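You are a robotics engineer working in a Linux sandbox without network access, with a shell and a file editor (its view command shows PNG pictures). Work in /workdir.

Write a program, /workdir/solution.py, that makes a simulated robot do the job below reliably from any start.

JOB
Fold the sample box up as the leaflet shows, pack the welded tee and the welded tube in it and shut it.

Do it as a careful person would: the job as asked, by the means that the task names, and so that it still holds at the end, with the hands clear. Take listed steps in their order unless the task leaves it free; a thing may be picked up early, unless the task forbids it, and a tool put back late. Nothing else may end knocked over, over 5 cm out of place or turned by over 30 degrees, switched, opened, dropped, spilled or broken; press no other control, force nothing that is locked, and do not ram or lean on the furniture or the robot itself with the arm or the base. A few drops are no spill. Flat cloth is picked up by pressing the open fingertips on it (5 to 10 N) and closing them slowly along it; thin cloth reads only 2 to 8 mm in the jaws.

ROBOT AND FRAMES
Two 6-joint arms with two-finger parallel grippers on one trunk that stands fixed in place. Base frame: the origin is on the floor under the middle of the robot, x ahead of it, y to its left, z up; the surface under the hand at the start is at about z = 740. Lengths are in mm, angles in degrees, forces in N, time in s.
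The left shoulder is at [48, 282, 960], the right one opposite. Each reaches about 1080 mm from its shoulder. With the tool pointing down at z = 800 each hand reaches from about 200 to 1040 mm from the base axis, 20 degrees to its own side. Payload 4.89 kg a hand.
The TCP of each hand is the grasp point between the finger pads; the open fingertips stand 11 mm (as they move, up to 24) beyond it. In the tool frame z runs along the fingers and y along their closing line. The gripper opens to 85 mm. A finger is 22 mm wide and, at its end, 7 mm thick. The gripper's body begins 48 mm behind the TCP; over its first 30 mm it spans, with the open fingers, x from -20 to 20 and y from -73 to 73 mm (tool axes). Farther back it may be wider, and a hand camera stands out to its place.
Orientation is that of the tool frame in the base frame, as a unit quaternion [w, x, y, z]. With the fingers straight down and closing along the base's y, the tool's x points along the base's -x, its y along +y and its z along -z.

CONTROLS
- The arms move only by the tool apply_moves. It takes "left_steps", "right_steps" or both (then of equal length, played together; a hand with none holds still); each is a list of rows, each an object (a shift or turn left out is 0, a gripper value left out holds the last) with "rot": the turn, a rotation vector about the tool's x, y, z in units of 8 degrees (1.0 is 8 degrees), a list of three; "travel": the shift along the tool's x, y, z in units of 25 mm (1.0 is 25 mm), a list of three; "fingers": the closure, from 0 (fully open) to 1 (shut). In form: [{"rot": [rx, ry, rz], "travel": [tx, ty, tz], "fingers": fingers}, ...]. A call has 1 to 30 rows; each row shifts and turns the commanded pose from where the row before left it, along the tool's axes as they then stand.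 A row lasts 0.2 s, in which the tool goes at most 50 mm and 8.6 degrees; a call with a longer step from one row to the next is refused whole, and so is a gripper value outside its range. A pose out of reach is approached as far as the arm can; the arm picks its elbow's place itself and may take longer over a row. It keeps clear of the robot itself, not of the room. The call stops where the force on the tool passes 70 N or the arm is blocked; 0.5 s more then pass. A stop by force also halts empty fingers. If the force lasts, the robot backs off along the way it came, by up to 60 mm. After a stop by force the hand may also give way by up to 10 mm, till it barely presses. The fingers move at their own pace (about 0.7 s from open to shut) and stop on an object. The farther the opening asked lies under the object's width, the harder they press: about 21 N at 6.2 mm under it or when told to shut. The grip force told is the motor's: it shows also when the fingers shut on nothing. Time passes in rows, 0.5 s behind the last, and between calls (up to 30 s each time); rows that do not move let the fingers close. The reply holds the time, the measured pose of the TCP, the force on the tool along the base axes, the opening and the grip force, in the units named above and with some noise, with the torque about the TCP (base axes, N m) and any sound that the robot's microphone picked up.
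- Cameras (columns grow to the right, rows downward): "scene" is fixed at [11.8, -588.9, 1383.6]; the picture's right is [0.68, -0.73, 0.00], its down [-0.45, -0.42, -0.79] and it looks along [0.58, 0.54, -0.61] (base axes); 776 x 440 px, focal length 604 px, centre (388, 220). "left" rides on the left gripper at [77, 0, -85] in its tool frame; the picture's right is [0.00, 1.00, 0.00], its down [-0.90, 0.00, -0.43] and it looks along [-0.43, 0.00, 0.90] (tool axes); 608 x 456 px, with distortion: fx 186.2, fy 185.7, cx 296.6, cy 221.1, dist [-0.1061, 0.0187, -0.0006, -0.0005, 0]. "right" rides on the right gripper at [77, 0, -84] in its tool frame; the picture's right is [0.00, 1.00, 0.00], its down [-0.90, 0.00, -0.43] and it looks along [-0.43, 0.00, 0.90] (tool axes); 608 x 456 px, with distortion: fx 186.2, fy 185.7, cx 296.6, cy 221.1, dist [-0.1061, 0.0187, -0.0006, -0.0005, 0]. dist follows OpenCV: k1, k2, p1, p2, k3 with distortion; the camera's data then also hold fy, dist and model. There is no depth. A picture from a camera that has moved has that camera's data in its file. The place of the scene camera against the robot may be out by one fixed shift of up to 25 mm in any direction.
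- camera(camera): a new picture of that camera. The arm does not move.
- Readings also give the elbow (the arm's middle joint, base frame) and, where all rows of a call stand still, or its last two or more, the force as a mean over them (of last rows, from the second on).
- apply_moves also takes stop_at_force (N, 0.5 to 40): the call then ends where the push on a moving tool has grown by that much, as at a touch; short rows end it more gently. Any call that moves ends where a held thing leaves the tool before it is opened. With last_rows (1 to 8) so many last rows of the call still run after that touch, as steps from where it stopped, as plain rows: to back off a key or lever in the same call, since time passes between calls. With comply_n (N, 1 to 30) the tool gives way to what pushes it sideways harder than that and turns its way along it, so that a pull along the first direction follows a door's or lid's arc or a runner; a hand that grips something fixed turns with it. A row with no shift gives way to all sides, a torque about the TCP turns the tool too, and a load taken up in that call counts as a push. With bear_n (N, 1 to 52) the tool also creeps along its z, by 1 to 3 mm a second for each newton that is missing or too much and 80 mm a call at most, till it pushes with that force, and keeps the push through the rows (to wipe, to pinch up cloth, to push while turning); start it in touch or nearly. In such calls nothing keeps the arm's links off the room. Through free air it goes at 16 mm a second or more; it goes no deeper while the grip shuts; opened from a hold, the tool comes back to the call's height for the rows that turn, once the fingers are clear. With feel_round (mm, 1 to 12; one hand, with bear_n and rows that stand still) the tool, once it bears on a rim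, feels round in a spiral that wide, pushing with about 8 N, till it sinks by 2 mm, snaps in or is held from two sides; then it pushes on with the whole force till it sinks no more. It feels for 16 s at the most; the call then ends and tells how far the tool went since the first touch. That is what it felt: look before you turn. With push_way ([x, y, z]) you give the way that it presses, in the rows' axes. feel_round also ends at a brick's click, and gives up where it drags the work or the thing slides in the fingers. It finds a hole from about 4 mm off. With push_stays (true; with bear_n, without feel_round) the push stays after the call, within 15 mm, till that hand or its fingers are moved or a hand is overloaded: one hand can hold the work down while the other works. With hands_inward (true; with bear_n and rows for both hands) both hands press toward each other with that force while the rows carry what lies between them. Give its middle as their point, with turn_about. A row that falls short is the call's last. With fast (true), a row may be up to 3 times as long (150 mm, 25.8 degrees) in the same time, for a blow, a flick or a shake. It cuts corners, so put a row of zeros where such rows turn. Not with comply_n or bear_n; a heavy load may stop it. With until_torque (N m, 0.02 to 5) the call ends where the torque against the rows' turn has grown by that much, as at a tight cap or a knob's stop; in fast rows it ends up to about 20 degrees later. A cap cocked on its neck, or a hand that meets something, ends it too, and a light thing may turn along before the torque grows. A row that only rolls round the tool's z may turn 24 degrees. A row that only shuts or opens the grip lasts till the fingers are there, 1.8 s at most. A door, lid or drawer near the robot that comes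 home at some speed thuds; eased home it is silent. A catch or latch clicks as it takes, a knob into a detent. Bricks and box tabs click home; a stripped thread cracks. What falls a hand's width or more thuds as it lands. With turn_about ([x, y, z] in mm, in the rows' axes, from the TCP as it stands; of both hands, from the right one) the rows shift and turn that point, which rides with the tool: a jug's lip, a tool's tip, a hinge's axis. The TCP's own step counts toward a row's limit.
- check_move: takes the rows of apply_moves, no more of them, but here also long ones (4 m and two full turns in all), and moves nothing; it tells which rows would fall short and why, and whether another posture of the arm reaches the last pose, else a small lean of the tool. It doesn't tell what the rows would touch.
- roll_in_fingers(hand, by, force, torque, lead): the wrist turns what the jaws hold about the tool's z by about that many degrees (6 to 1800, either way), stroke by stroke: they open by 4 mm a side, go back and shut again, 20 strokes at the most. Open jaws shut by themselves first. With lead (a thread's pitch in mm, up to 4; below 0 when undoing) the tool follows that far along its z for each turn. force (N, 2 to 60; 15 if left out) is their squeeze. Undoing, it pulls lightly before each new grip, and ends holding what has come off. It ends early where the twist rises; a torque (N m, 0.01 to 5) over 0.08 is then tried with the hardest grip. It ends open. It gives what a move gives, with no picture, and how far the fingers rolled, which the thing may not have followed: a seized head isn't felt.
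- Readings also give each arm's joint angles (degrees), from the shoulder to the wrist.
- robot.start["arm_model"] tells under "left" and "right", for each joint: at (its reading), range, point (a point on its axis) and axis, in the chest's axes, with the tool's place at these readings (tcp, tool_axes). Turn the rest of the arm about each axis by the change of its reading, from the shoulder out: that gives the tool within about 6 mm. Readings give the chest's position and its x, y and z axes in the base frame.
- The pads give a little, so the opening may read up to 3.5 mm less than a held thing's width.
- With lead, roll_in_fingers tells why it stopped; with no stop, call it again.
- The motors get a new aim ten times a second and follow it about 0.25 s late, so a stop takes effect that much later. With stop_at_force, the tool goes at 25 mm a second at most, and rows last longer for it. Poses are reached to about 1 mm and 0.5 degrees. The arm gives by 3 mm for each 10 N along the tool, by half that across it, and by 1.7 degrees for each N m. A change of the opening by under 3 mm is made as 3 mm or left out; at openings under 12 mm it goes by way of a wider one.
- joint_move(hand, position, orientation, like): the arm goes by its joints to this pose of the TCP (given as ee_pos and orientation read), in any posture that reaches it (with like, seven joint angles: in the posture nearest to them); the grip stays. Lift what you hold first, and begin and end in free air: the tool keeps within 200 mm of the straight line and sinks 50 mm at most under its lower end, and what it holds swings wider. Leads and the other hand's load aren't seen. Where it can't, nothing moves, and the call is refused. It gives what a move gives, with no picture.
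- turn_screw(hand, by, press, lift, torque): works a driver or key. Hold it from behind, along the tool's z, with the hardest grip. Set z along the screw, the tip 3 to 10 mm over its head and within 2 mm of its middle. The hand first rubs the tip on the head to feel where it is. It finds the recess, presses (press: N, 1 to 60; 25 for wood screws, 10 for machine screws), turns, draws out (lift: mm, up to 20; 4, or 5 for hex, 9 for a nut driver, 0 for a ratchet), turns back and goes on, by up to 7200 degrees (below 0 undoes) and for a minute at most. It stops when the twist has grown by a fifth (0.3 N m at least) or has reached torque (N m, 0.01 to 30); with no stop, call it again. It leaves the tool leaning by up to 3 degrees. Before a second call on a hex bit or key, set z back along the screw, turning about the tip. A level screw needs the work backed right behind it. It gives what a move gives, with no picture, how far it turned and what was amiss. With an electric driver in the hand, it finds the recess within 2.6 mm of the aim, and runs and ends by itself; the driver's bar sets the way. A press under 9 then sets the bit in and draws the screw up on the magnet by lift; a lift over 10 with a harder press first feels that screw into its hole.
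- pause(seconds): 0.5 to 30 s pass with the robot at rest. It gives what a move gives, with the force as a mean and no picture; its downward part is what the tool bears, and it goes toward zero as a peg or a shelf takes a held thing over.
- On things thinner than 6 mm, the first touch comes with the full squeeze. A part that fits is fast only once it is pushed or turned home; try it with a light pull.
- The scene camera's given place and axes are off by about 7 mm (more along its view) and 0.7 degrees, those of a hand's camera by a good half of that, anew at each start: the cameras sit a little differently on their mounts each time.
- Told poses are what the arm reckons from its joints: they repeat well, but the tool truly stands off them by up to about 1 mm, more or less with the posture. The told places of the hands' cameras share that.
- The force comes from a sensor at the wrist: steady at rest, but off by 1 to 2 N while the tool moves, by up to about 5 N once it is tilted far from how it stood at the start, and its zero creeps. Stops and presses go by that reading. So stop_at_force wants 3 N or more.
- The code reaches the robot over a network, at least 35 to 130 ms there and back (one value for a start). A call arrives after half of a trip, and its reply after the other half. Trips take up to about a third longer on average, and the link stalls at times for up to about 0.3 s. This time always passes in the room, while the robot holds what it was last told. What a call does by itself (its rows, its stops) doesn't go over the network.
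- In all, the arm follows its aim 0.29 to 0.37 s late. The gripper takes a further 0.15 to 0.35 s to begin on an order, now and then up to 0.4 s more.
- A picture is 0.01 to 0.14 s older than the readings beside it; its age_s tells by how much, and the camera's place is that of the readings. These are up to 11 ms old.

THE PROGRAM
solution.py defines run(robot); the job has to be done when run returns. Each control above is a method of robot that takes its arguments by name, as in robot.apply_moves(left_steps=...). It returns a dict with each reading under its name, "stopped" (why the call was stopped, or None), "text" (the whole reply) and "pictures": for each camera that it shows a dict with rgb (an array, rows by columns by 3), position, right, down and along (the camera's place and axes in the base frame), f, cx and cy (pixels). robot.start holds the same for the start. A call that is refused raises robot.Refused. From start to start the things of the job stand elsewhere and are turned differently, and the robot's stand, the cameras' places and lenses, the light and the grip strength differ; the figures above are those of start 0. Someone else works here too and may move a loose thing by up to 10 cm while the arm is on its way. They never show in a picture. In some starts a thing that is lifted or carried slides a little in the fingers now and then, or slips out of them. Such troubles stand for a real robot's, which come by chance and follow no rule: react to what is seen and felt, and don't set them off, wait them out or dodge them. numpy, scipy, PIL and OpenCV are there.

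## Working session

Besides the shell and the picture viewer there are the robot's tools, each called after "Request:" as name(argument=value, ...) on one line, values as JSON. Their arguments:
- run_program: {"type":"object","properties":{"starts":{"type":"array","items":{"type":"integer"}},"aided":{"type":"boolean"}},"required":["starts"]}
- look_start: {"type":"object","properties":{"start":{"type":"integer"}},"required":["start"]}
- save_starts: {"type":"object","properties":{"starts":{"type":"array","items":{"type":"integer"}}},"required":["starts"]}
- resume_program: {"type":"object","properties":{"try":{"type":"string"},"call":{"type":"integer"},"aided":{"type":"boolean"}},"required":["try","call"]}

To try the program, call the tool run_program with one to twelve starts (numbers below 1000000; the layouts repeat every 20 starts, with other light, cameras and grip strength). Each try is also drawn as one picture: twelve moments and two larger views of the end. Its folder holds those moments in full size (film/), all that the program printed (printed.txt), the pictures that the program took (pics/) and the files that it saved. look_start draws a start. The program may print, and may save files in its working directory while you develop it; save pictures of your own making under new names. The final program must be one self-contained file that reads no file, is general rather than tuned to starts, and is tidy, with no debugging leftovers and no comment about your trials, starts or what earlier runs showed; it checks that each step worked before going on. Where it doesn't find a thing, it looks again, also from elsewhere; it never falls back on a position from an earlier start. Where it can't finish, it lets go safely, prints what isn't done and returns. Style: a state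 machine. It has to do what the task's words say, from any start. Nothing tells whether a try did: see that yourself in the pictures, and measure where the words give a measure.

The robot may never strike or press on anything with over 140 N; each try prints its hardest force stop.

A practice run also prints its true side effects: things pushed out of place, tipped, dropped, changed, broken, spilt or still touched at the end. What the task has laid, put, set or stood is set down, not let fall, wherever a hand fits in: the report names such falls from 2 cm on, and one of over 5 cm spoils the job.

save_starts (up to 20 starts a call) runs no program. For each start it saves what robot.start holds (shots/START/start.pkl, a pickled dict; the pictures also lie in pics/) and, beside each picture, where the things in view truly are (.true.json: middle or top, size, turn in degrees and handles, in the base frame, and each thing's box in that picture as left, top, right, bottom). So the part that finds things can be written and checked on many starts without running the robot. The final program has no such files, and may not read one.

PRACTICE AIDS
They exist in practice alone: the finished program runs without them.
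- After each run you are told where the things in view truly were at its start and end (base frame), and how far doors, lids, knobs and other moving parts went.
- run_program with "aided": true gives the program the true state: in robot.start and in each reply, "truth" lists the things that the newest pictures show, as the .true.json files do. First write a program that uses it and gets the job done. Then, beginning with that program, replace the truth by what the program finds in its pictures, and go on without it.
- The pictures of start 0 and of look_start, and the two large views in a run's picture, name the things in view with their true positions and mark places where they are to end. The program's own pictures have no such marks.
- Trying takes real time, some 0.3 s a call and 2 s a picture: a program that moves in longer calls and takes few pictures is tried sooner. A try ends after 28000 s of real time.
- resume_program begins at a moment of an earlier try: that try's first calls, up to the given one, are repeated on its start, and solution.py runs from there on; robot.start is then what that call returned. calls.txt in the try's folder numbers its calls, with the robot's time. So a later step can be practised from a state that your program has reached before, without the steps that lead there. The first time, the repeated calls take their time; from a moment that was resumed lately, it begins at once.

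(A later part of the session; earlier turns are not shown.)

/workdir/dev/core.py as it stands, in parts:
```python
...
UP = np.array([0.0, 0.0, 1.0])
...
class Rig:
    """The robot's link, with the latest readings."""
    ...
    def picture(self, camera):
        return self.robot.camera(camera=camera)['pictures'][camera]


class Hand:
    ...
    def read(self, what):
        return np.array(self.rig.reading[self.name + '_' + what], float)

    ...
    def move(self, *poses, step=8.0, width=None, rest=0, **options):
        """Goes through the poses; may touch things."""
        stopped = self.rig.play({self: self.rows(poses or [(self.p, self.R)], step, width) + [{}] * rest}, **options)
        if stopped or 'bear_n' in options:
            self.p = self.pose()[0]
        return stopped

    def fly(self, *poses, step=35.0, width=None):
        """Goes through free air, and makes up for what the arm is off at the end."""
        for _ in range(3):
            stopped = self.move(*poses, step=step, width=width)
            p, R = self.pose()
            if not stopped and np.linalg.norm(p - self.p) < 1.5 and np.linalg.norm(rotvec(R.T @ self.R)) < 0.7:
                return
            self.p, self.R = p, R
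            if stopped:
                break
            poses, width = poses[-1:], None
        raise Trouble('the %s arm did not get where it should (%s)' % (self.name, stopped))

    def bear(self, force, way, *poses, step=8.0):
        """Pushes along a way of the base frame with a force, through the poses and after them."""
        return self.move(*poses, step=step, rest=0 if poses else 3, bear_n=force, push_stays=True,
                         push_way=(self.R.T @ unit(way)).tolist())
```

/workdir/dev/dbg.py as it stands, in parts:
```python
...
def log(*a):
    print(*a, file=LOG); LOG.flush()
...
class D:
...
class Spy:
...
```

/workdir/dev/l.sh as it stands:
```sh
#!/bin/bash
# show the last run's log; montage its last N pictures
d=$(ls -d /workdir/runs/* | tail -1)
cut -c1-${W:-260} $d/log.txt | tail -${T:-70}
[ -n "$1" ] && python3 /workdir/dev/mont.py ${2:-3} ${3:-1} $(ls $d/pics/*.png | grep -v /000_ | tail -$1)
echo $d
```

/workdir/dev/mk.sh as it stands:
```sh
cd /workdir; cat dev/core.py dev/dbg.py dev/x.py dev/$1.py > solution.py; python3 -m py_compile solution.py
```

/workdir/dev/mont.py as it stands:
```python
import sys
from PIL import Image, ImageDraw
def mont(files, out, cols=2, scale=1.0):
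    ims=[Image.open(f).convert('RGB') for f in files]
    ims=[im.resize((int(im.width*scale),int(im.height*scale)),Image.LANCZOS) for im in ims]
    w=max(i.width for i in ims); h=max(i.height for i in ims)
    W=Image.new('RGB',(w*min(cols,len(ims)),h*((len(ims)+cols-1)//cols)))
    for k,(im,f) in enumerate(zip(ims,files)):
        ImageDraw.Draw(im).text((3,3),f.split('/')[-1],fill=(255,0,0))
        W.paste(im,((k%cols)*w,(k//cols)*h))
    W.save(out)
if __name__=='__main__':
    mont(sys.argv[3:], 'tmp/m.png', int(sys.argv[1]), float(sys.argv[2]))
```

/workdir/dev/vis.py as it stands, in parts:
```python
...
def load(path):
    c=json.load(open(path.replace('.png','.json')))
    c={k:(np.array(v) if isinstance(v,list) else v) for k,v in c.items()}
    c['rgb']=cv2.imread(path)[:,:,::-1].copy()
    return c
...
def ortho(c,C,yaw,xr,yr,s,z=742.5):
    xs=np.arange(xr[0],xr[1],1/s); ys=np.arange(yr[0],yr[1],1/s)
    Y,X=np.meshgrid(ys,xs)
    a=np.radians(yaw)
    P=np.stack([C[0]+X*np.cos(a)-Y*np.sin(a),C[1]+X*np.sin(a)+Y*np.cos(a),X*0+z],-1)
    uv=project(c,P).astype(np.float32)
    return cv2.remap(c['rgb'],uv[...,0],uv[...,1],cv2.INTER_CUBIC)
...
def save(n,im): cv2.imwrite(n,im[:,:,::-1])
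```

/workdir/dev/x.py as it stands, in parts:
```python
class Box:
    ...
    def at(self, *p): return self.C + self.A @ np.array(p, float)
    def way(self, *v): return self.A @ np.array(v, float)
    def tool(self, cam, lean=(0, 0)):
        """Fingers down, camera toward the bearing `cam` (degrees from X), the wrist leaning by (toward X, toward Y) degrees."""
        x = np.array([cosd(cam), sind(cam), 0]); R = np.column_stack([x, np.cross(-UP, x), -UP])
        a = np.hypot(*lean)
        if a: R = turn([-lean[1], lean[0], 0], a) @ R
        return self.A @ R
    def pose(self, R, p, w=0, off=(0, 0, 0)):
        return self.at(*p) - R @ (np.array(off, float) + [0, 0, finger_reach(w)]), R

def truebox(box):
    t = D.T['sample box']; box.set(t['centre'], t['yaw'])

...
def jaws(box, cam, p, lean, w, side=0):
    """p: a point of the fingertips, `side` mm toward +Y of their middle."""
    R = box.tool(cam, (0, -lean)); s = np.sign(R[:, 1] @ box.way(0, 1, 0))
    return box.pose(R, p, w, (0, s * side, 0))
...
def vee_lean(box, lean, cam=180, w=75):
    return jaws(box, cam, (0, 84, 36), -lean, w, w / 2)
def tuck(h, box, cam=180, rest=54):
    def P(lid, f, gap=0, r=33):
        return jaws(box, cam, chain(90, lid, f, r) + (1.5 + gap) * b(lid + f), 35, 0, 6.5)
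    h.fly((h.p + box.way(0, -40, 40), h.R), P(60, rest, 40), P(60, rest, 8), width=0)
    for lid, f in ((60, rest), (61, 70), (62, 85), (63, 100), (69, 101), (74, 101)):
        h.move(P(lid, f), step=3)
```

Request:
resume_program(try="034_start1", call=205, aided=true)

```text
start 1: the program crashed; ended at 614 s after 30 calls; force stops 0; side effects: none; picture: runs/035_start1/film.png
truly, at the start (base frame, mm): sample box middle [491.0, 70.0, 741.0], turned 0.0 degrees; welded tee middle [471.0, -298.0, 750.0], turned 55.0 degrees; sample box inside top [491.0, 72.0, 743.0], turned 0.0 degrees; welded tube middle [393.0, 436.0, 750.0], turned -96.0 degrees; sample box lid flap middle [489.0, 374.0, 741.0], turned to 0.0 degrees (shut 90.0, open 0.0); sample box inner wall middle [492.0, -91.0, 741.0], turned to 0.0 degrees (shut 90.0, open 0.0); sample box wall top middle [492.0, -64.0, 741.0], turned to -0.0 degrees (shut 90.0, open 0.0); sample box right front ear middle [608.0, -36.0, 741.0], turned to -0.0 degrees (shut 90.0, open 0.0); sample box front wall middle [492.0, -36.0, 741.0], turned to -0.0 degrees (shut 90.0, open 0.0); sample box right lid wing middle [596.0, 281.0, 741.0], turned to 0.0 degrees (shut 90.0, open 0.0); sample box lid middle [490.0, 278.0, 741.0], turned to 0.0 degrees (shut 90.0, open 0.0); leaflet middle [762.0, 90.0, 873.0], turned -91.0 degrees; sample box right side middle [607.0, 71.0, 741.0], turned to 0.0 degrees (shut 90.0, open 0.0); sample box left front ear middle [376.0, -38.0, 741.0], turned to -0.0 degrees (shut 90.0, open 0.0); sample box left lid wing middle [384.0, 280.0, 741.0], turned to 0.0 degrees (shut 90.0, open 0.0); sample box right back ear middle [606.0, 177.0, 741.0], turned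 to 0.0 degrees (shut 90.0, open 0.0)
truly, at the end (base frame, mm): sample box middle [497.0, 70.0, 741.0], turned 0.0 degrees; welded tee middle [471.0, -298.0, 750.0], turned 55.0 degrees; sample box inside top [497.0, 72.0, 743.0], turned 0.0 degrees; welded tube middle [393.0, 436.0, 750.0], turned -96.0 degrees; sample box lid flap middle [497.0, 2.0, 810.0], turned to 89.1 degrees (shut 90.0, open 0.0); sample box wall top middle [497.0, -8.0, 791.0], turned to 88.1 degrees (shut 90.0, open 0.0); sample box lid middle [497.0, 81.0, 810.0], turned to 79.1 degrees (shut 90.0, open 0.0); sample box inner wall middle [497.0, -4.0, 767.0], turned to 91.1 degrees (shut 90.0, open 0.0); sample box front wall middle [497.0, -12.0, 766.0], turned to 89.4 degrees (shut 90.0, open 0.0); sample box back wall middle [497.0, 154.0, 766.0], turned to 86.1 degrees (shut 90.0, open 0.0); sample box left front ear middle [435.0, -8.0, 766.0], turned to 89.6 degrees (shut 90.0, open 0.0); sample box right back ear middle [562.0, 149.0, 766.0], turned to 89.3 degrees (shut 90.0, open 0.0); sample box left back ear middle [433.0, 149.0, 766.0], turned to 89.3 degrees (shut 90.0, open 0.0); sample box right lid wing middle [580.0, 73.0, 793.0], turned to 103.2 degrees (shut 90.0, open 0.0); sample box left lid wing middle [415.0, 73.0, 793.0], turned to 103.1 degrees (shut 90.0, open 0.0); sample box right side middle [589.0, 70.0, 766.0], turned to 89.1 degrees (shut 90.0, open 0.0)
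truly, parts that move: sample box lid flap turns from 90 (shut) to 0 (open) degrees: 0 at the start, -5.5 to 99.1 on the way, 89.1 at the end; sample box inner wall turns from 90 (shut) to 0 (open) degrees: 0 at the start, 0 to 91.1 on the way, 91.1 at the end; sample box wall top turns from 90 (shut) to 0 (open) degrees: -0 at the start, -0 to 88.1 on the way, 88.1 at the end; sample box right front ear turns from 90 (shut) to 0 (open) degrees: -0 at the start, -0 to -0 on the way, -0 at the end; sample box front wall turns from 90 (shut) to 0 (open) degrees: -0 at the start, -0 to 89.4 on the way, 89.4 at the end; sample box right lid wing turns from 90 (shut) to 0 (open) degrees: 0 at the start, 0 to 172 on the way, 103.2 at the end; sample box lid turns from 90 (shut) to 0 (open) degrees: 0 at the start, 0 to 79.1 on the way, 79.1 at the end; sample box right side turns from 90 (shut) to 0 (open) degrees: 0 at the start, 0 to 89.3 on the way, 89.1 at the end
Traceback (most recent call last):
  File "solution.py", line 422, in run
    B.fly((B.p - 100 * B.R[:, 2], B.R))
    ~~~~~^^^^^^^^^^^^^^^^^^^^^^^^^^^^^^
  File "solution.py", line 112, in fly
    raise Trouble('the %s arm did not get where it should (%s)' % (self.name, stopped))
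<run_path>.Trouble: the left arm did not get where it should (stopped in row 3 (left hand): the held thing left the tool; the commanded pose is now the measured one)
```

```bash
cd /workdir; dev/l.sh 4 2 1
```

```text
start BW=43 FW=89 in=91 lbe=86 lfe=90 LW=103 LS=89 lid=33 flap=54 rbe=86 RW=103 RS=89 @499,70,741/0/0 top=88 tube@393,436,750/-96/0
#1 565s l tip 2 249 282 F -0 0 -0 w30 oF -0 -0 39 |  
#2 566s l tip -1 251 280 F -0 0 -0 w30 oF -0 0 38 |  
#3 568s r tip -5 -20 9 F 2 0 1 w68 oF -0 0 -0 | @498,71,741/0/0 ['stopped in row 4 (right hand): the held thing left the tool;']
#4 569s r tip -4 -20 99 F 1 0 0 w68 oF -0 0 -0 |  
#5 570s r tip -5 -20 99 F 2 0 0 w68 oF -0 0 -0 |  
#6 572s r tip 0 -71 65 F 2 1 1 w68 oF -0 0 -0 |  
#7 574s r tip 1 -71 60 F 2 1 17 w69 oF -0 -0 -0 | @498,71,742/0/0 
#8 577s l tip -2 227 59 F -0 -1 0 w75 oF 1 2 20 |  
#9 578s l tip -0 225 59 F 0 -1 0 w75 oF 1 2 20 |  
#10 581s l tip -0 167 73 F -0 -0 0 w75 oF 1 2 20 | lid=35 
#11 583s l tip -0 132 85 F 0 -0 -0 w75 oF -0 0 20 | BW=59 lbe=87 lid=40 rbe=87 
#12 585s l tip 0 100 85 F 0 0 0 w75 oF -0 -0 20 | BW=71 lid=46 
#13 587s l tip -0 69 74 F -0 0 1 w75 oF 1 1 21 | BW=84 lbe=89 lid=52 rbe=89 
#14 588s l tip 0 59 64 F -1 -0 1 w76 oF 1 2 21 | BW=87 lid=60 @498,71,741/0/0 
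#16 590s r tip 0 -80 62 F 2 1 1 w68 oF 0 0 1 | lid=58 @498,65,741/0/0 ['stopped in row 4 (right hand): the held thing left the tool;']
#17 592s l tip 0 56 60 F 0 -0 1 w76 oF 2 1 1 | lid=61 @497,64,741/0/0 
#18 596s r tip -0 -90 119 F 1 0 1 w0 oF -0 -0 2 |  
#19 598s r tip -1 -88 112 F 1 0 2 w0 oF -0 -0 1 | flap=61 
#20 599s r tip -0 -84 101 F 2 0 2 w0 oF 0 -0 0 | BW=84 lid=67 flap=64 @497,67,741/0/0 
#21 601s r tip -0 -79 93 F 2 -1 2 w0 oF -0 1 -0 | flap=75 @497,69,741/0/0 
#22 602s r tip -0 -72 86 F 1 -2 2 w0 oF 0 1 -0 | flap=89 @497,70,741/0/0 
#23 604s r tip 0 -75 70 F 1 -1 2 w0 oF -0 1 0 | lid=73 
#24 606s r tip 0 -76 57 F 2 -1 2 w0 oF -0 2 -0 | BW=86 lid=77 flap=90 @497,71,742/0/0 
#25 cam right | @497,71,741/0/0
#26 607s l tip 0 52 55 F -0 1 -0 w76 oF 2 -1 2 | @497,71,742/0/0 
#27 608s l tip 0 50 55 F -4 2 10 w78 oF 2 -1 1 | lid=79 @497,70,741/0/0 
#28 611s r tip -0 -106 57 F 1 1 1 w0 oF -3 2 10 |  
#29 613s r tip -1 -55 101 F 1 0 0 w0 oF -2 1 10 |  
#30 614s l tip -1 78 120 F -0 -0 -0 w75 oF 1 0 1 |  ['stopped in row 3 (left hand): the held thing left the tool; ']
/workdir/runs/035_start1
```

```bash
cd /workdir
cat > dev/e23.py <<'E'
def run(robot):
    rig = Rig(Spy(robot)); B, F = rig.hands['left'], rig.hands['right']
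    box = Box((497, 70), 0); D.frame = lambda: (box.C, box.A)
    P = lambda z: jaws(box, 180, (0, -55, z), 20, 0)
    B.fly((B.p - 100 * B.R[:, 2], B.R))
    rig.picture('right'); rig.picture('left')
    for z in (75, 68, 61, 57):
        F.move(P(z), step=4)
    F.bear(12, -UP)
    rig.robot.pause(seconds=20)
    F.move(P(70), step=3)
    F.fly(P(150))
    for i in range(3):
        rig.robot.pause(seconds=30)
        log(D.T['lid']['now'], D.T['back wall']['now'], D.T['lid flap']['now'])
    rig.picture('right'); rig.picture('left')
E
dev/mk.sh e23
```

```text
(no output)
```

Request:
resume_program(try="035_start1", call=235, aided=true)

```text
start 1: the program ran to its end; ended at 740 s after 17 calls; force stops 1, the hardest at 72 N; side effects: none; picture: runs/036_start1/film.png
truly, at the start (base frame, mm): sample box middle [491.0, 70.0, 741.0], turned 0.0 degrees; welded tee middle [471.0, -298.0, 750.0], turned 55.0 degrees; sample box inside top [491.0, 72.0, 743.0], turned 0.0 degrees; welded tube middle [393.0, 436.0, 750.0], turned -96.0 degrees; sample box lid flap middle [489.0, 374.0, 741.0], turned to 0.0 degrees (shut 90.0, open 0.0); sample box inner wall middle [492.0, -91.0, 741.0], turned to 0.0 degrees (shut 90.0, open 0.0); sample box wall top middle [492.0, -64.0, 741.0], turned to -0.0 degrees (shut 90.0, open 0.0); sample box right front ear middle [608.0, -36.0, 741.0], turned to -0.0 degrees (shut 90.0, open 0.0); sample box front wall middle [492.0, -36.0, 741.0], turned to -0.0 degrees (shut 90.0, open 0.0); sample box right lid wing middle [596.0, 281.0, 741.0], turned to 0.0 degrees (shut 90.0, open 0.0); sample box lid middle [490.0, 278.0, 741.0], turned to 0.0 degrees (shut 90.0, open 0.0); leaflet middle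 [762.0, 90.0, 873.0], turned -91.0 degrees; sample box right side middle [607.0, 71.0, 741.0], turned to 0.0 degrees (shut 90.0, open 0.0); sample box left front ear middle [376.0, -38.0, 741.0], turned to -0.0 degrees (shut 90.0, open 0.0); sample box left lid wing middle [384.0, 280.0, 741.0], turned to 0.0 degrees (shut 90.0, open 0.0); sample box right back ear middle [606.0, 177.0, 741.0], turned to 0.0 degrees (shut 90.0, open 0.0)
truly, at the end (base frame, mm): sample box middle [498.0, 70.0, 742.0], turned 0.0 degrees; welded tee middle [471.0, -298.0, 750.0], turned 55.0 degrees; welded tube middle [393.0, 436.0, 750.0], turned -96.0 degrees; sample box lid flap middle [498.0, 2.0, 809.0], turned to 89.1 degrees (shut 90.0, open 0.0); sample box wall top middle [498.0, -8.0, 790.0], turned to 95.1 degrees (shut 90.0, open 0.0); sample box lid middle [498.0, 81.0, 810.0], turned to 79.4 degrees (shut 90.0, open 0.0); sample box front wall middle [498.0, -12.0, 766.0], turned to 89.4 degrees (shut 90.0, open 0.0); sample box left lid wing middle [415.0, 73.0, 793.0], turned to 102.8 degrees (shut 90.0, open 0.0); sample box left side middle [406.0, 70.0, 766.0], turned to 89.8 degrees (shut 90.0, open 0.0); sample box right side middle [589.0, 70.0, 766.0], turned to 89.8 degrees (shut 90.0, open 0.0); sample box back wall middle [498.0, 153.0, 766.0], turned to 86.1 degrees (shut 90.0, open 0.0); leaflet middle [762.0, 90.0, 873.0], turned -91.0 degrees
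truly, parts that move: sample box lid flap turns from 90 (shut) to 0 (open) degrees: 0 at the start, 0 to 90.6 on the way, 89.1 at the end; sample box inner wall turns from 90 (shut) to 0 (open) degrees: 0 at the start, 0 to 91.1 on the way, 91.1 at the end; sample box wall top turns from 90 (shut) to 0 (open) degrees: -0 at the start, -0 to 95.4 on the way, 95.1 at the end; sample box right front ear turns from 90 (shut) to 0 (open) degrees: -0 at the start, -0 to -0 on the way, -0 at the end; sample box front wall turns from 90 (shut) to 0 (open) degrees: -0 at the start, -0 to 89.4 on the way, 89.4 at the end; sample box right lid wing turns from 90 (shut) to 0 (open) degrees: 0 at the start, 0 to 103.4 on the way, 102.9 at the end; sample box lid turns from 90 (shut) to 0 (open) degrees: 0 at the start, 0 to 79.7 on the way, 79.4 at the end; sample box right side turns from 90 (shut) to 0 (open) degrees: 0 at the start, 0 to 89.8 on the way, 89.8 at the end
```

```bash
cd /workdir; dev/l.sh 4 2 1
```

```text
start BW=86 FW=89 in=91 lbe=89 lfe=90 LW=103 LS=89 lid=79 flap=89 rbe=89 RW=103 RS=89 @497,70,741/0/0 top=88 tube@393,436,750/-96/0
#1 615s l tip 1 115 213 F -0 -0 -0 w75 oF 1 0 0 |  
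#3 cam left | tee@471,-298,750/55/0
#4 618s r tip 1 -55 90 F -2 -5 32 w0 oF 0 -0 -0 | top=92 
#5 619s r tip 2 -55 89 F -6 -7 48 w0 oF -0 -1 -0 | top=95 
#6 620s r tip 2 -55 89 F -10 -8 62 w0 oF 0 -0 -0 |  
#7 621s r tip 2 -55 90 F -2 -1 9 w0 oF -0 -0 -0 | @498,70,741/0/0 ['stopped in row 1 (right hand): the force on the tool passed ']
#8 623s r tip 2 -55 90 F -2 -1 11 w0 oF -0 -0 -0 | @498,71,741/0/0 
#9 pause | 
#10 645s r tip 3 -55 88 F -5 -7 54 w0 oF -0 -0 -0 |  
#11 647s r tip -0 -56 145 F 1 0 0 w0 oF -0 -0 -0 | @498,70,742/0/0 
#12 648s r tip 0 -55 151 F 1 1 0 w0 oF -0 0 -0 |  
#13 pause | 
79.4 86.1 89.1
#14 pause | 
79.4 86.1 89.1
#15 pause | 
79.4 86.1 89.1
/workdir/runs/036_start1
```

View /workdir/tmp/m.png

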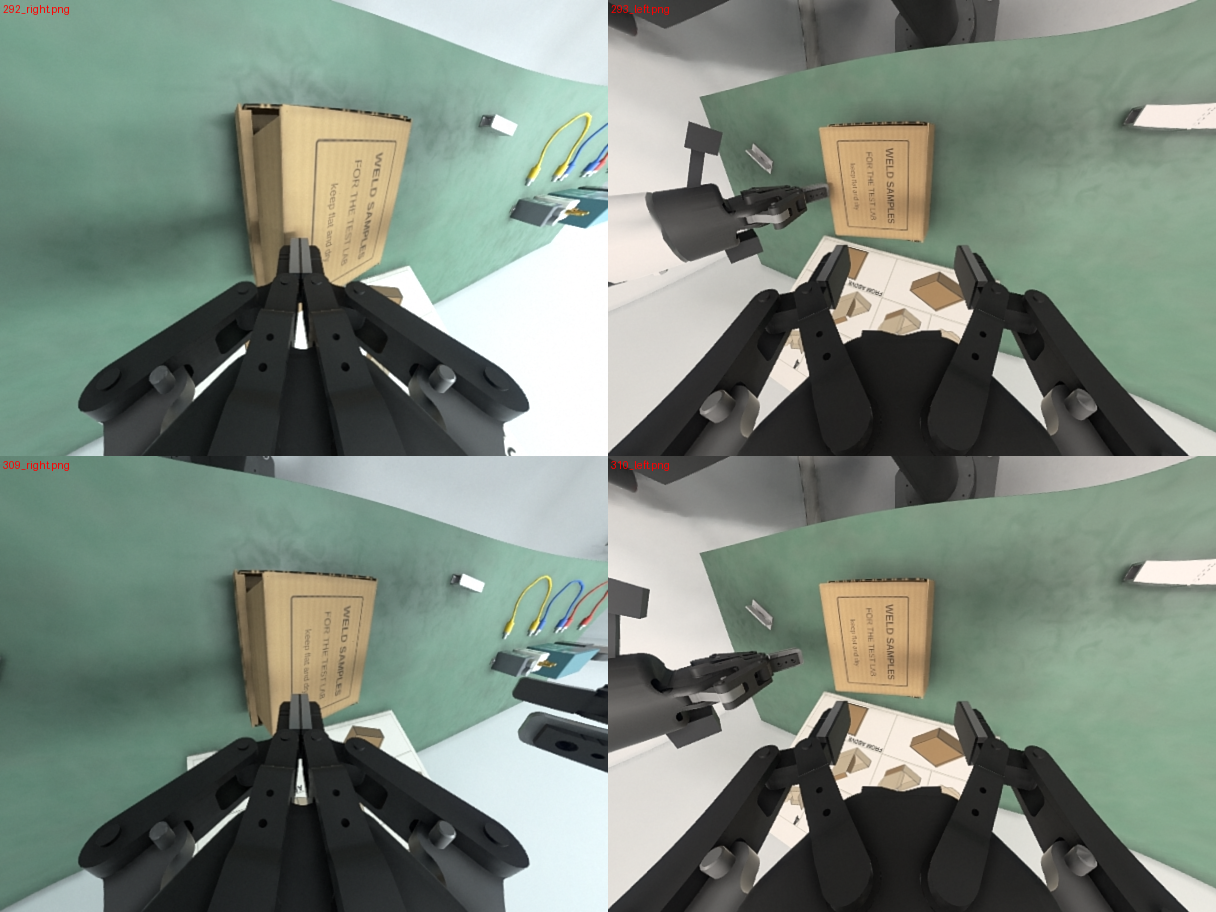

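```bash
cd /workdir; python3 - <<'E'
s=open('/workdir/dev/x.py').read()
s=s.replace("((60, rest), (61, 70), (62, 85), (63, 100), (69, 101), (74, 101))","((60, rest), (60, 75), (60, 95), (62, 110), (69, 110), (75, 108))")
open('/workdir/dev/x.py','w').write(s)
s=open('/workdir/dev/core.py').read()
s=s.replace("""            self.p, self.R = p, R
            if stopped:
                break
""","""            self.p, self.R = p, R
            if stopped and 'held thing' not in stopped:
                break
""")
open('/workdir/dev/core.py','w').write(s)
E
cat > dev/e22.py <<'E'
def run(robot):
    rig = Rig(Spy(robot)); B, F = rig.hands['left'], rig.hands['right']
    box = Box((498.5, 70.6), 0); D.frame = lambda: (box.C, box.A)
    F.move((F.p + box.way(0, 0, 10), F.R), step=2); F.p = F.pose()[0]
    B.move(vee_lean(box, 40), step=4)
    tuck(F, box)
    rig.picture('right')
    for lean in (30, 22):
        B.move(vee_lean(box, lean), step=3)
    F.move((F.p + box.way(0, -30, 0), F.R), step=4)
    P = lambda z: jaws(box, 180, (0, -55, z), 20, 0)
    F.fly((F.p + UP * 50, F.R), P(100))
    B.fly((B.p - 100 * B.R[:, 2], B.R))
    rig.picture('right')
    F.move(P(54), step=4, stop_at_force=15)
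    F.bear(12, -UP)
    rig.robot.pause(seconds=20)
    F.move(P(70), step=3)
    F.fly(P(150))
    for i in range(3):
        rig.robot.pause(seconds=30)
        log(D.T['lid']['now'], D.T['back wall']['now'], D.T['lid flap']['now'])
    rig.picture('right'); rig.picture('left')
E
dev/mk.sh e22
```

```text
(no output)
```

Request:
resume_program(try="035_start1", call=220, aided=true)

```text
start 1: the program ran to its end; ended at 736 s after 27 calls; force stops 0; side effects: none; picture: runs/037_start1/film.png
truly, at the start (base frame, mm): sample box middle [491.0, 70.0, 741.0], turned 0.0 degrees; welded tee middle [471.0, -298.0, 750.0], turned 55.0 degrees; sample box inside top [491.0, 72.0, 743.0], turned 0.0 degrees; welded tube middle [393.0, 436.0, 750.0], turned -96.0 degrees; sample box lid flap middle [489.0, 374.0, 741.0], turned to 0.0 degrees (shut 90.0, open 0.0); sample box inner wall middle [492.0, -91.0, 741.0], turned to 0.0 degrees (shut 90.0, open 0.0); sample box wall top middle [492.0, -64.0, 741.0], turned to -0.0 degrees (shut 90.0, open 0.0); sample box right front ear middle [608.0, -36.0, 741.0], turned to -0.0 degrees (shut 90.0, open 0.0); sample box front wall middle [492.0, -36.0, 741.0], turned to -0.0 degrees (shut 90.0, open 0.0); sample box right lid wing middle [596.0, 281.0, 741.0], turned to 0.0 degrees (shut 90.0, open 0.0); sample box lid middle [490.0, 278.0, 741.0], turned to 0.0 degrees (shut 90.0, open 0.0); leaflet middle [762.0, 90.0, 873.0], turned -91.0 degrees; sample box right side middle [607.0, 71.0, 741.0], turned to 0.0 degrees (shut 90.0, open 0.0); sample box left front ear middle [376.0, -38.0, 741.0], turned to -0.0 degrees (shut 90.0, open 0.0); sample box left lid wing middle [384.0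, 280.0, 741.0], turned to 0.0 degrees (shut 90.0, open 0.0); sample box right back ear middle [606.0, 177.0, 741.0], turned to 0.0 degrees (shut 90.0, open 0.0)
truly, at the end (base frame, mm): welded tee middle [471.0, -298.0, 750.0], turned 55.0 degrees; sample box inside top [497.0, 70.0, 743.0], turned 0.0 degrees; welded tube middle [393.0, 436.0, 750.0], turned -96.0 degrees; sample box wall top middle [497.0, -10.0, 791.0], turned to 89.3 degrees (shut 90.0, open 0.0); sample box back wall middle [497.0, 151.0, 766.0], turned to 87.6 degrees (shut 90.0, open 0.0); sample box lid middle [497.0, 75.0, 787.0], turned to 94.8 degrees (shut 90.0, open 0.0); sample box inner wall middle [497.0, -7.0, 766.0], turned to 91.1 degrees (shut 90.0, open 0.0); sample box front wall middle [497.0, -14.0, 766.0], turned to 89.5 degrees (shut 90.0, open 0.0); sample box lid flap middle [497.0, -3.0, 764.0], turned to 83.4 degrees (shut 90.0, open 0.0); sample box left lid wing middle [414.0, 73.0, 769.0], turned to 102.5 degrees (shut 90.0, open 0.0); sample box right side middle [589.0, 68.0, 766.0], turned to 89.7 degrees (shut 90.0, open 0.0); sample box left side middle [406.0, 68.0, 766.0], turned to 89.7 degrees (shut 90.0, open 0.0); leaflet middle [762.0, 90.0, 873.0], turned -91.0 degrees
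truly, parts that move: sample box lid flap turns from 90 (shut) to 0 (open) degrees: 0 at the start, 0 to 98.5 on the way, 83.4 at the end; sample box inner wall turns from 90 (shut) to 0 (open) degrees: 0 at the start, 0 to 91.1 on the way, 91.1 at the end; sample box wall top turns from 90 (shut) to 0 (open) degrees: -0 at the start, -0 to 89.3 on the way, 89.3 at the end; sample box right front ear turns from 90 (shut) to 0 (open) degrees: -0 at the start, -0 to -0 on the way, -0 at the end; sample box front wall turns from 90 (shut) to 0 (open) degrees: -0 at the start, -0 to 89.5 on the way, 89.5 at the end; sample box right lid wing turns from 90 (shut) to 0 (open) degrees: 0 at the start, 0 to 103.4 on the way, 102.6 at the end; sample box lid turns from 90 (shut) to 0 (open) degrees: 0 at the start, 0 to 94.9 on the way, 94.8 at the end; sample box right side turns from 90 (shut) to 0 (open) degrees: 0 at the start, 0 to 89.7 on the way, 89.7 at the end
```

```bash
cd /workdir; dev/l.sh 4 2 1
```

```text
start BW=87 FW=89 in=91 lbe=89 lfe=90 LW=103 LS=89 lid=60 flap=54 rbe=89 RW=103 RS=89 @498,71,741/0/0 top=88 tube@393,436,750/-96/0
#1 590s r tip 1 -70 62 F 2 1 1 w68 oF -1 -0 1 |  ['stopped in row 5 (right hand): the held thing left the tool;']
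#2 592s l tip -0 56 60 F 0 -0 1 w76 oF 2 1 1 | lid=62 @497,70,741/0/0 
#3 596s r tip 0 -90 119 F 1 1 1 w0 oF 0 -1 1 | @497,69,741/0/0 
#4 598s r tip -1 -87 111 F 1 -0 1 w0 oF 0 -0 1 |  
#5 599s r tip -0 -81 101 F 2 -0 2 w0 oF -0 -0 0 | lid=65 flap=66 @497,70,741/0/0 
#6 601s r tip -1 -72 95 F 2 -2 2 w0 oF -0 1 0 | BW=85 flap=83 
#7 602s r tip -0 -66 87 F 2 -2 3 w0 oF 0 2 -0 | lid=68 flap=98 
#8 604s r tip -0 -70 69 F 1 -1 2 w0 oF 0 1 -0 | lid=74 
#9 606s r tip -1 -72 54 F 1 -2 3 w0 oF -0 1 0 | lid=79 @496,71,741/0/0 
#11 608s l tip -1 52 54 F -0 2 1 w76 oF 1 -3 3 |  
#12 609s l tip -1 50 52 F -2 4 4 w77 oF 2 -2 2 | BW=86 lid=81 @497,71,741/0/0 
#13 610s r tip 0 -84 54 F 1 1 0 w0 oF 0 1 2 | flap=92 @497,68,741/0/0 ['stopped in row 4 (left hand): the held thing left the tool; ']
#14 612s r tip -0 -55 100 F 1 -0 1 w0 oF -0 -0 0 |  
#15 613s l tip -0 86 143 F -0 -0 0 w75 oF 1 -0 1 |  
#17 617s r tip 0 -55 54 F 1 -0 2 w0 oF -0 -0 0 | lid=92 flap=88 
#18 618s r tip 0 -56 47 F 1 0 4 w0 oF -0 -0 0 | lid=95 flap=85 
#19 pause | flap=83
#20 641s r tip 0 -55 64 F 1 0 0 w0 oF -0 -1 -0 |  
#21 643s r tip -1 -55 144 F 1 1 0 w0 oF 0 -1 0 |  
#22 644s r tip 0 -54 149 F 1 -0 0 w0 oF -0 -1 0 |  
#23 pause | 
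94.8 87.6 83.4
#24 pause | 
94.8 87.6 83.4
#25 pause | 
94.8 87.6 83.4
#26 cam right | tee@471,-298,750/55/0
/workdir/runs/037_start1
```

```bash
cd /workdir
python3 - <<'E'
import json,glob,pickle,numpy as np,sys
sys.path.insert(0,'dev')
from vis import *
ims=[]
for s in range(20):
    T={}
    for f in glob.glob(f'shots/{s}/pics/*.true.json'):
        for t in json.load(open(f)): T[t['name']]=t
    d=pickle.load(open(f'shots/{s}/start.pkl','rb'))
    b=T['sample box']; L=T['leaflet']
    g=lambda n: (T[n]['centre'][:2],T[n]['yaw']) if n in T else None
    print(s,b['centre'],b['yaw'],b['size'][:2],'leaf',L['centre'][:2],L['yaw'],'foot',L['centre'][0]-96,'tee',g('welded tee'),'tube',g('welded tube'),'L',np.round(d['left_ee_pos']),'R',np.round(d['right_ee_pos']), [n for n in T if not n.startswith(('sample','welded','leaflet'))])
    o=[]
    for h in('left','right'):
        c=load(f'shots/{s}/pics/000_{h}.png'); o.append(ortho(c,(0,0),0,(150,850),(-750,750),0.32,740))
    m=o[0].copy(); m[:,:240]=o[1][:,:240]; ims.append(m[::-1,::-1])
save('tmp/m.png',np.vstack([np.hstack(ims[i:i+4]) for i in range(0,20,4)]))
E
```

```text
Traceback (most recent call last):
  File "<stdin>", line 8, in <module>
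TypeError: string indices must be integers, not 'str'
```

View /workdir/tmp/m.png

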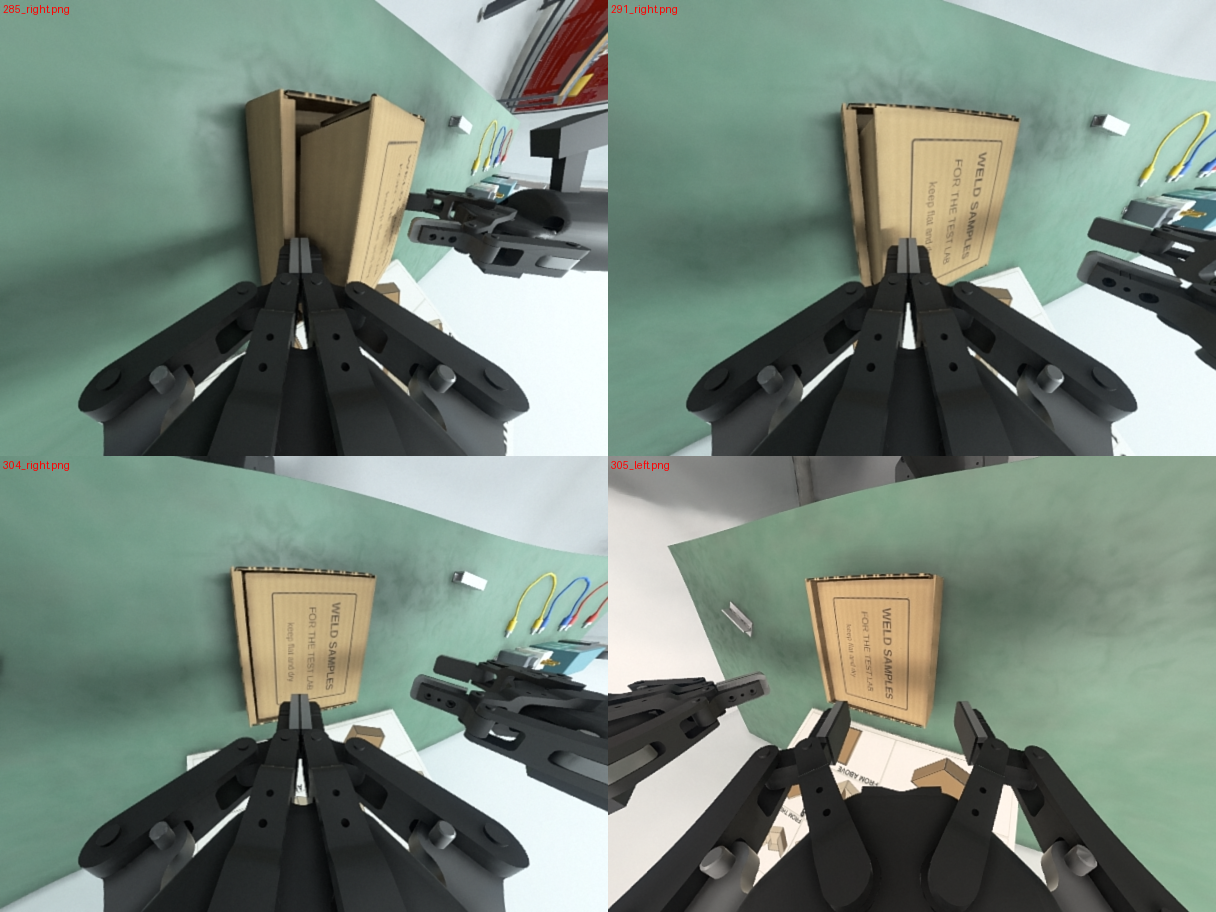

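```bash
cd /workdir; python3 - <<'E'
import json,glob,pickle,numpy as np,sys
sys.path.insert(0,'dev')
from vis import *
ims=[]
for s in range(20):
    T={}
    for f in glob.glob(f'shots/{s}/pics/*.true.json'):
        j=json.load(open(f))
        for t in (j if isinstance(j,list) else j['things']): T[t['name']]=t
    d=pickle.load(open(f'shots/{s}/start.pkl','rb'))
    b=T['sample box']; L=T['leaflet']
    f=lambda v:' '.join('%d'%x for x in v)
    g=lambda n: f(T[n]['centre'][:2]+[T[n]['yaw']]) if n in T else None
    print(s,'box',f(b['centre']),b['yaw'],f(b['size'][:2]),'| leaf',g('leaflet'),'| tee',g('welded tee'),'| tube',g('welded tube'),'| L',f(d['left_ee_pos']),'R',f(d['right_ee_pos']), [n for n in T if not n.startswith(('sample','welded','leaflet'))])
    o=[]
    for h in('left','right'):
        c=load(f'shots/{s}/pics/000_{h}.png'); o.append(ortho(c,(0,0),0,(150,850),(-750,750),0.32,740))
    m=o[0].copy(); m[:,:240]=o[1][:,:240]; ims.append(m[::-1,::-1])
save('tmp/m.png',np.vstack([np.hstack(ims[i:i+4]) for i in range(0,20,4)]))
E
```

```text
0 box 448 -33 741 -20.0 183 163 | leaf 754 -13 -89 | tee 546 -344 -30 | tube 487 327 -147 | L 595 239 1077 R 595 -344 1080 []
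1 box 491 70 741 0.0 183 163 | leaf 762 90 -91 | tee 471 -298 55 | tube 393 436 -96 | L 551 400 1069 R 552 -92 1071 []
2 box 408 65 741 5.0 183 163 | leaf 720 46 -92 | tee 607 -299 -19 | tube 490 498 15 | L 624 416 985 R 549 -115 1046 ['yellow plug']
3 box 468 -41 741 17.0 183 163 | leaf 727 2 -89 | tee 327 -296 152 | tube 574 280 84 | L 619 248 1043 R 546 -242 993 []Traceback (most recent call last):
  File "<stdin>", line 11, in <module>
KeyError: 'leaflet'
```

View /workdir/tmp/m.png

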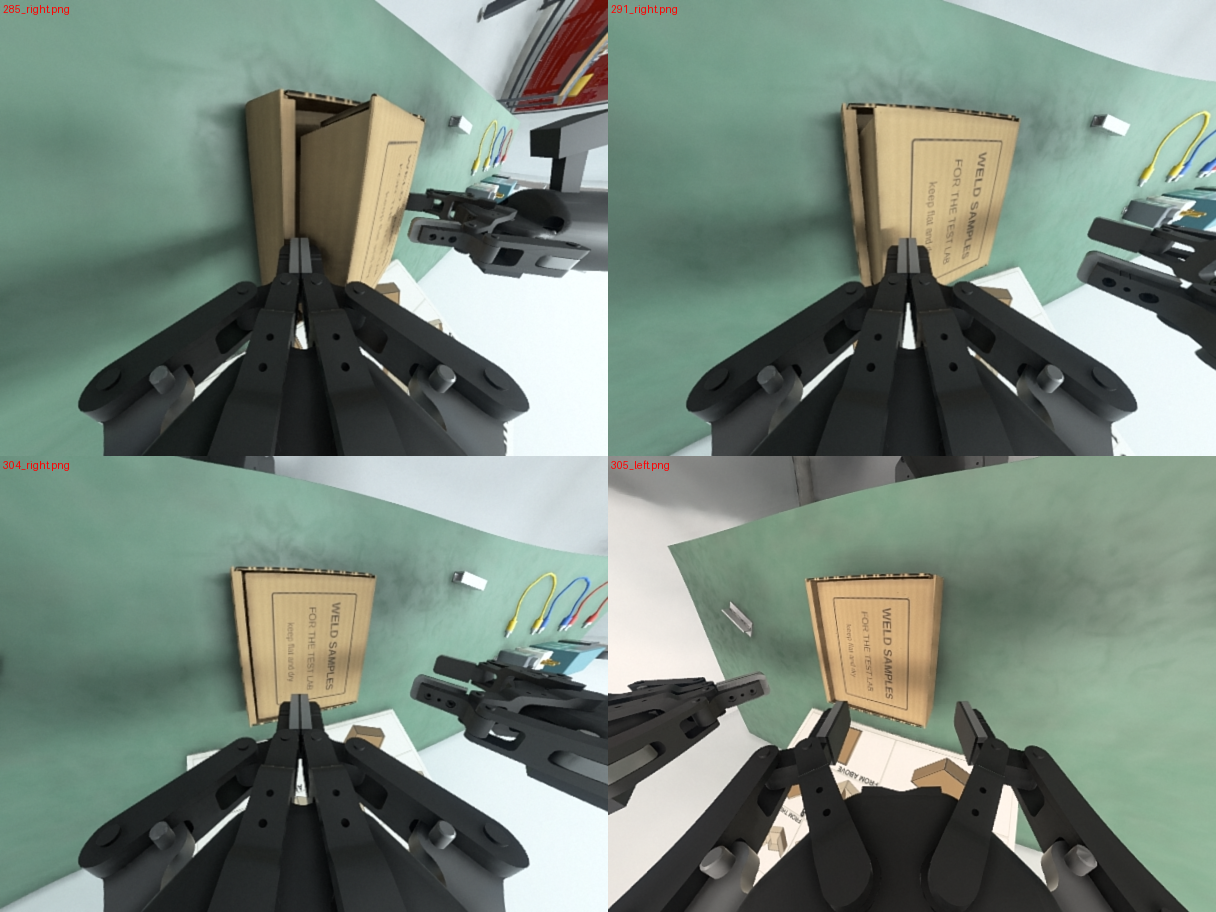

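```bash
cd /workdir; rm -f tmp/m.png; python3 - <<'E'
import json,glob,pickle,numpy as np,sys
sys.path.insert(0,'dev')
from vis import *
ims=[]
for s in range(20):
    T={}
    for f in glob.glob(f'shots/{s}/pics/*.true.json'):
        j=json.load(open(f))
        for t in (j if isinstance(j,list) else j['things']): T[t['name']]=t
    d=pickle.load(open(f'shots/{s}/start.pkl','rb'))
    f=lambda v:' '.join('%d'%x for x in v)
    g=lambda n: f(T[n]['centre'][:2]+[T[n]['yaw']]) if n in T else None
    print(s,'box',g('sample box'),'| leaf',g('leaflet'),'| tee',g('welded tee'),'| tube',g('welded tube'),'| L',f(d['left_ee_pos']),'R',f(d['right_ee_pos']))
    o=[]
    for h in('left','right'):
        c=load(f'shots/{s}/pics/000_{h}.png'); o.append(ortho(c,(0,0),0,(150,850),(-750,750),0.32,740))
    m=o[0].copy(); m[:,:240]=o[1][:,:240]; ims.append(m[::-1,::-1])
save('tmp/m.png',np.vstack([np.hstack(ims[i:i+4]) for i in range(0,20,4)]))
E
```

```text
0 box 448 -33 -20 | leaf 754 -13 -89 | tee 546 -344 -30 | tube 487 327 -147 | L 595 239 1077 R 595 -344 1080
1 box 491 70 0 | leaf 762 90 -91 | tee 471 -298 55 | tube 393 436 -96 | L 551 400 1069 R 552 -92 1071
2 box 408 65 5 | leaf 720 46 -92 | tee 607 -299 -19 | tube 490 498 15 | L 624 416 985 R 549 -115 1046
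3 box 468 -41 17 | leaf 727 2 -89 | tee 327 -296 152 | tube 574 280 84 | L 619 248 1043 R 546 -242 993
4 box 600 -7 16 | leaf None | tee 682 -359 163 | tube 712 364 -1 | L 566 225 1061 R 620 -276 1024
5 box 491 -98 26 | leaf 822 -89 -90 | tee 602 -387 39 | tube 509 312 152 | L 525 194 1071 R 683 -349 1024
6 box 478 -122 3 | leaf 758 -122 -90 | tee 616 -494 -148 | tube 467 309 88 | L 634 117 1018 R 529 -333 1019
7 box 576 -132 7 | leaf None | tee 535 -410 77 | tube 510 354 -9 | L 596 168 1022 R 541 -377 977
8 box 575 -95 -12 | leaf 872 -38 -88 | tee 610 -363 -33 | tube 590 336 25 | L 531 177 1044 R 695 -323 982
9 box 527 -54 -15 | leaf 818 -102 -86 | tee 608 -318 -58 | tube 560 356 169 | L 591 223 1066 R 612 -308 1017
10 box 431 -48 10 | leaf 753 26 -96 | tee 561 -343 -175 | tube 441 414 70 | L 596 250 1072 R 558 -293 1014
11 box 557 40 -13 | leaf None | tee 535 -240 -29 | tube 792 351 -170 | L 666 353 1032 R 533 -170 1081
12 box 526 20 -11 | leaf 816 38 -93 | tee 722 -265 -47 | tube 486 440 -65 | L 630 393 1052 R 623 -255 991
13 box 442 -124 21 | leaf 716 -145 -87 | tee 348 -379 144 | tube 345 311 -29 | L 553 88 998 R 494 -426 1014
14 box 598 -42 161 | leaf 880 -72 -91 | tee 597 -433 0 | tube 607 269 127 | L 524 196 1015 R 683 -319 1042
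15 box 520 -108 24 | leaf 824 -70 -91 | tee 597 -391 9 | tube 564 232 -28 | L 602 79 1026 R 694 -373 1006
16 box 426 16 9 | leaf 711 12 -86 | tee 423 -209 172 | tube 478 397 -27 | L 679 411 1049 R 695 -184 973
17 box 468 -58 -13 | leaf None | tee 469 -381 -105 | tube 552 345 -148 | L 525 194 1060 R 518 -213 1039
18 box 394 18 17 | leaf 707 61 -88 | tee 628 -315 -76 | tube 455 382 -95 | L 533 330 1034 R 652 -285 1048
19 box 428 109 22 | leaf 710 145 -91 | tee 576 -271 50 | tube 515 446 -58 | L 548 467 1038 R 655 -183 1062
```

View /workdir/tmp/m.png

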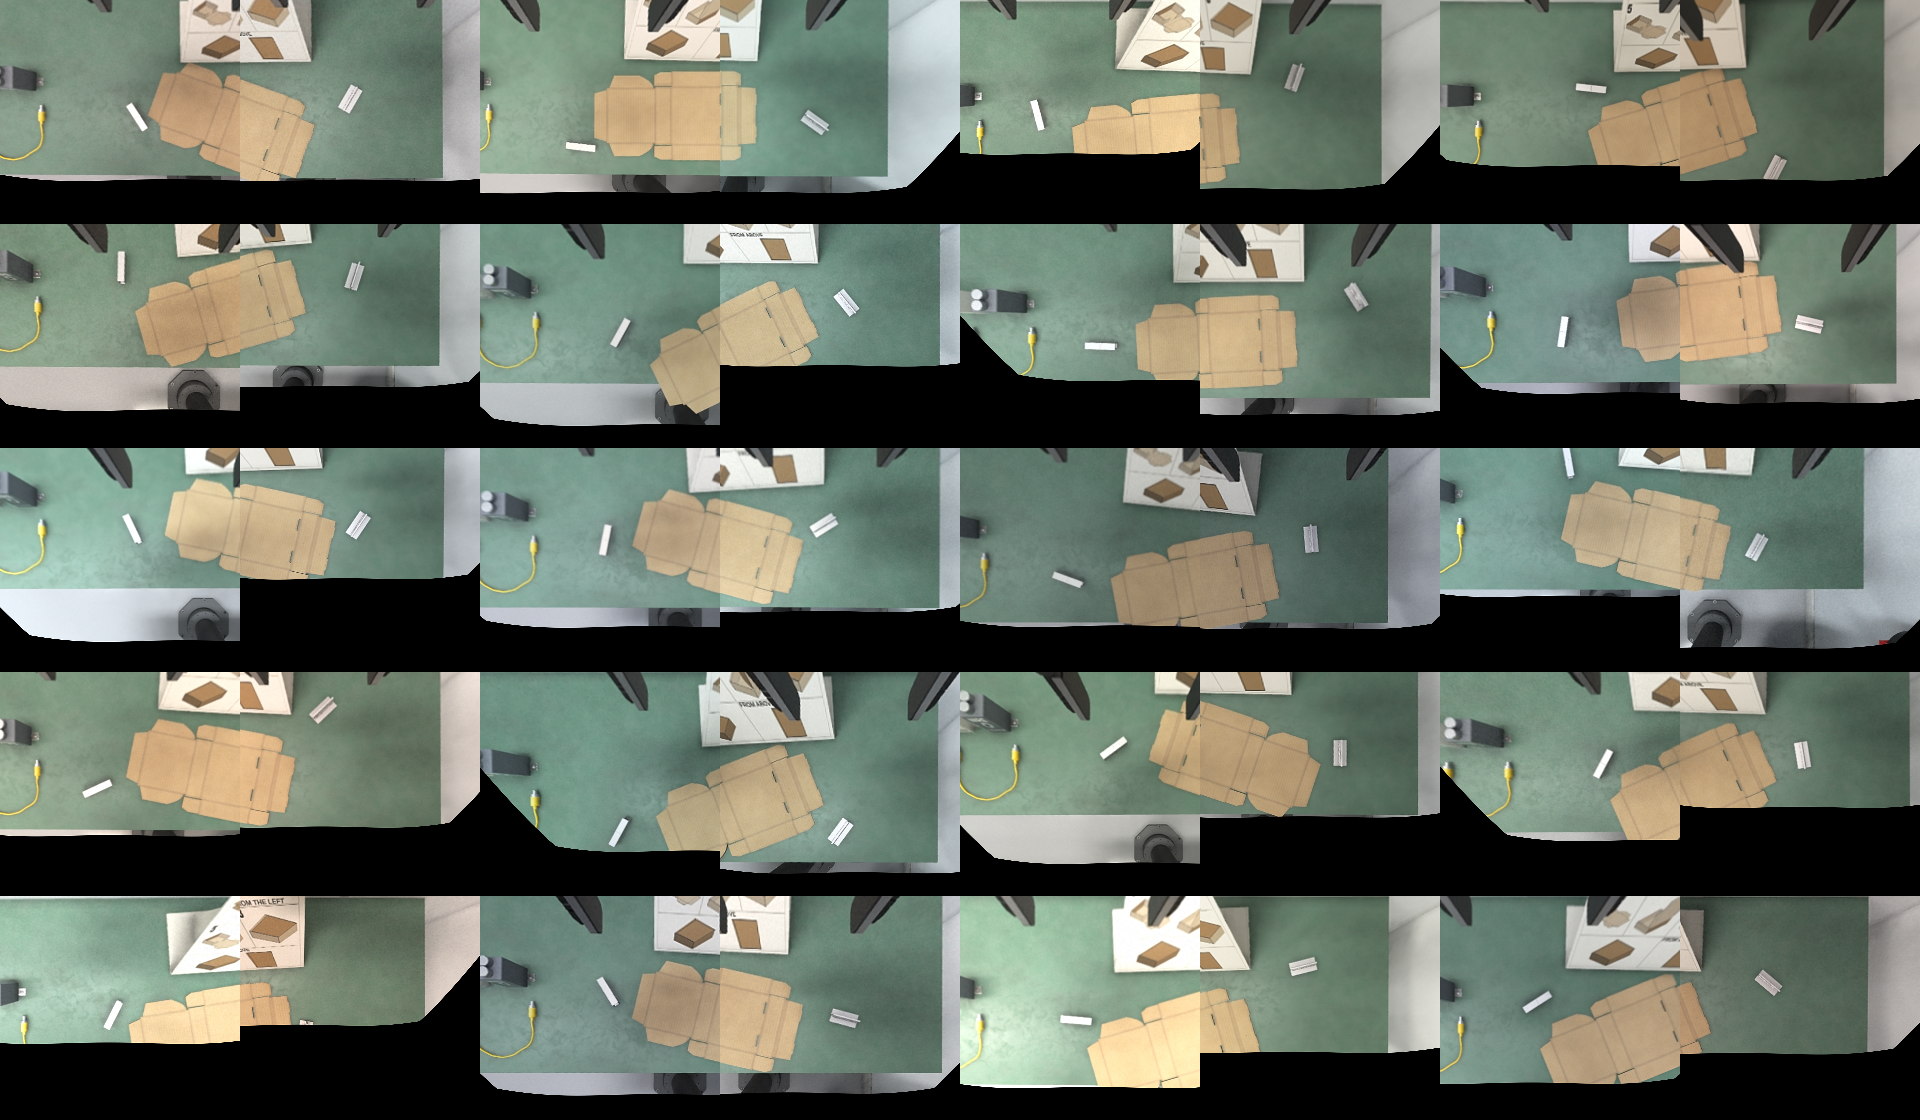

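```bash
cd /workdir; cat > dev/e24.py <<'E'
def run(robot):
    rig = Rig(Spy(robot)); L, R = rig.hands['left'], rig.hands['right']
    box = Box((0, 0), 0); truebox(box)
    mid = box.at(0, 60, 0); base = Box(mid, 0)
    park = lambda h, s: h.fly((np.array([480, s * 480., 1000]), base.tool(180)))
    park(R, -1)
    for h, s in ((L, 1), (R, -1)):
        for cam, p in ((180, (40, 0, 170)), (100, (0, -40 * 1 + s * 60, 150)), (180, (30, s * 120, 110)), (260, (0, 40 + s * 60, 150)), (180, (30, s * 330, 170))):
            h.fly(base.pose(base.tool(cam), p, 85))
            rig.picture(h.name)
        park(h, s)
    json.dump(D.T, open('truth.json', 'w'))
E
dev/mk.sh e24
```

```text
(no output)
```

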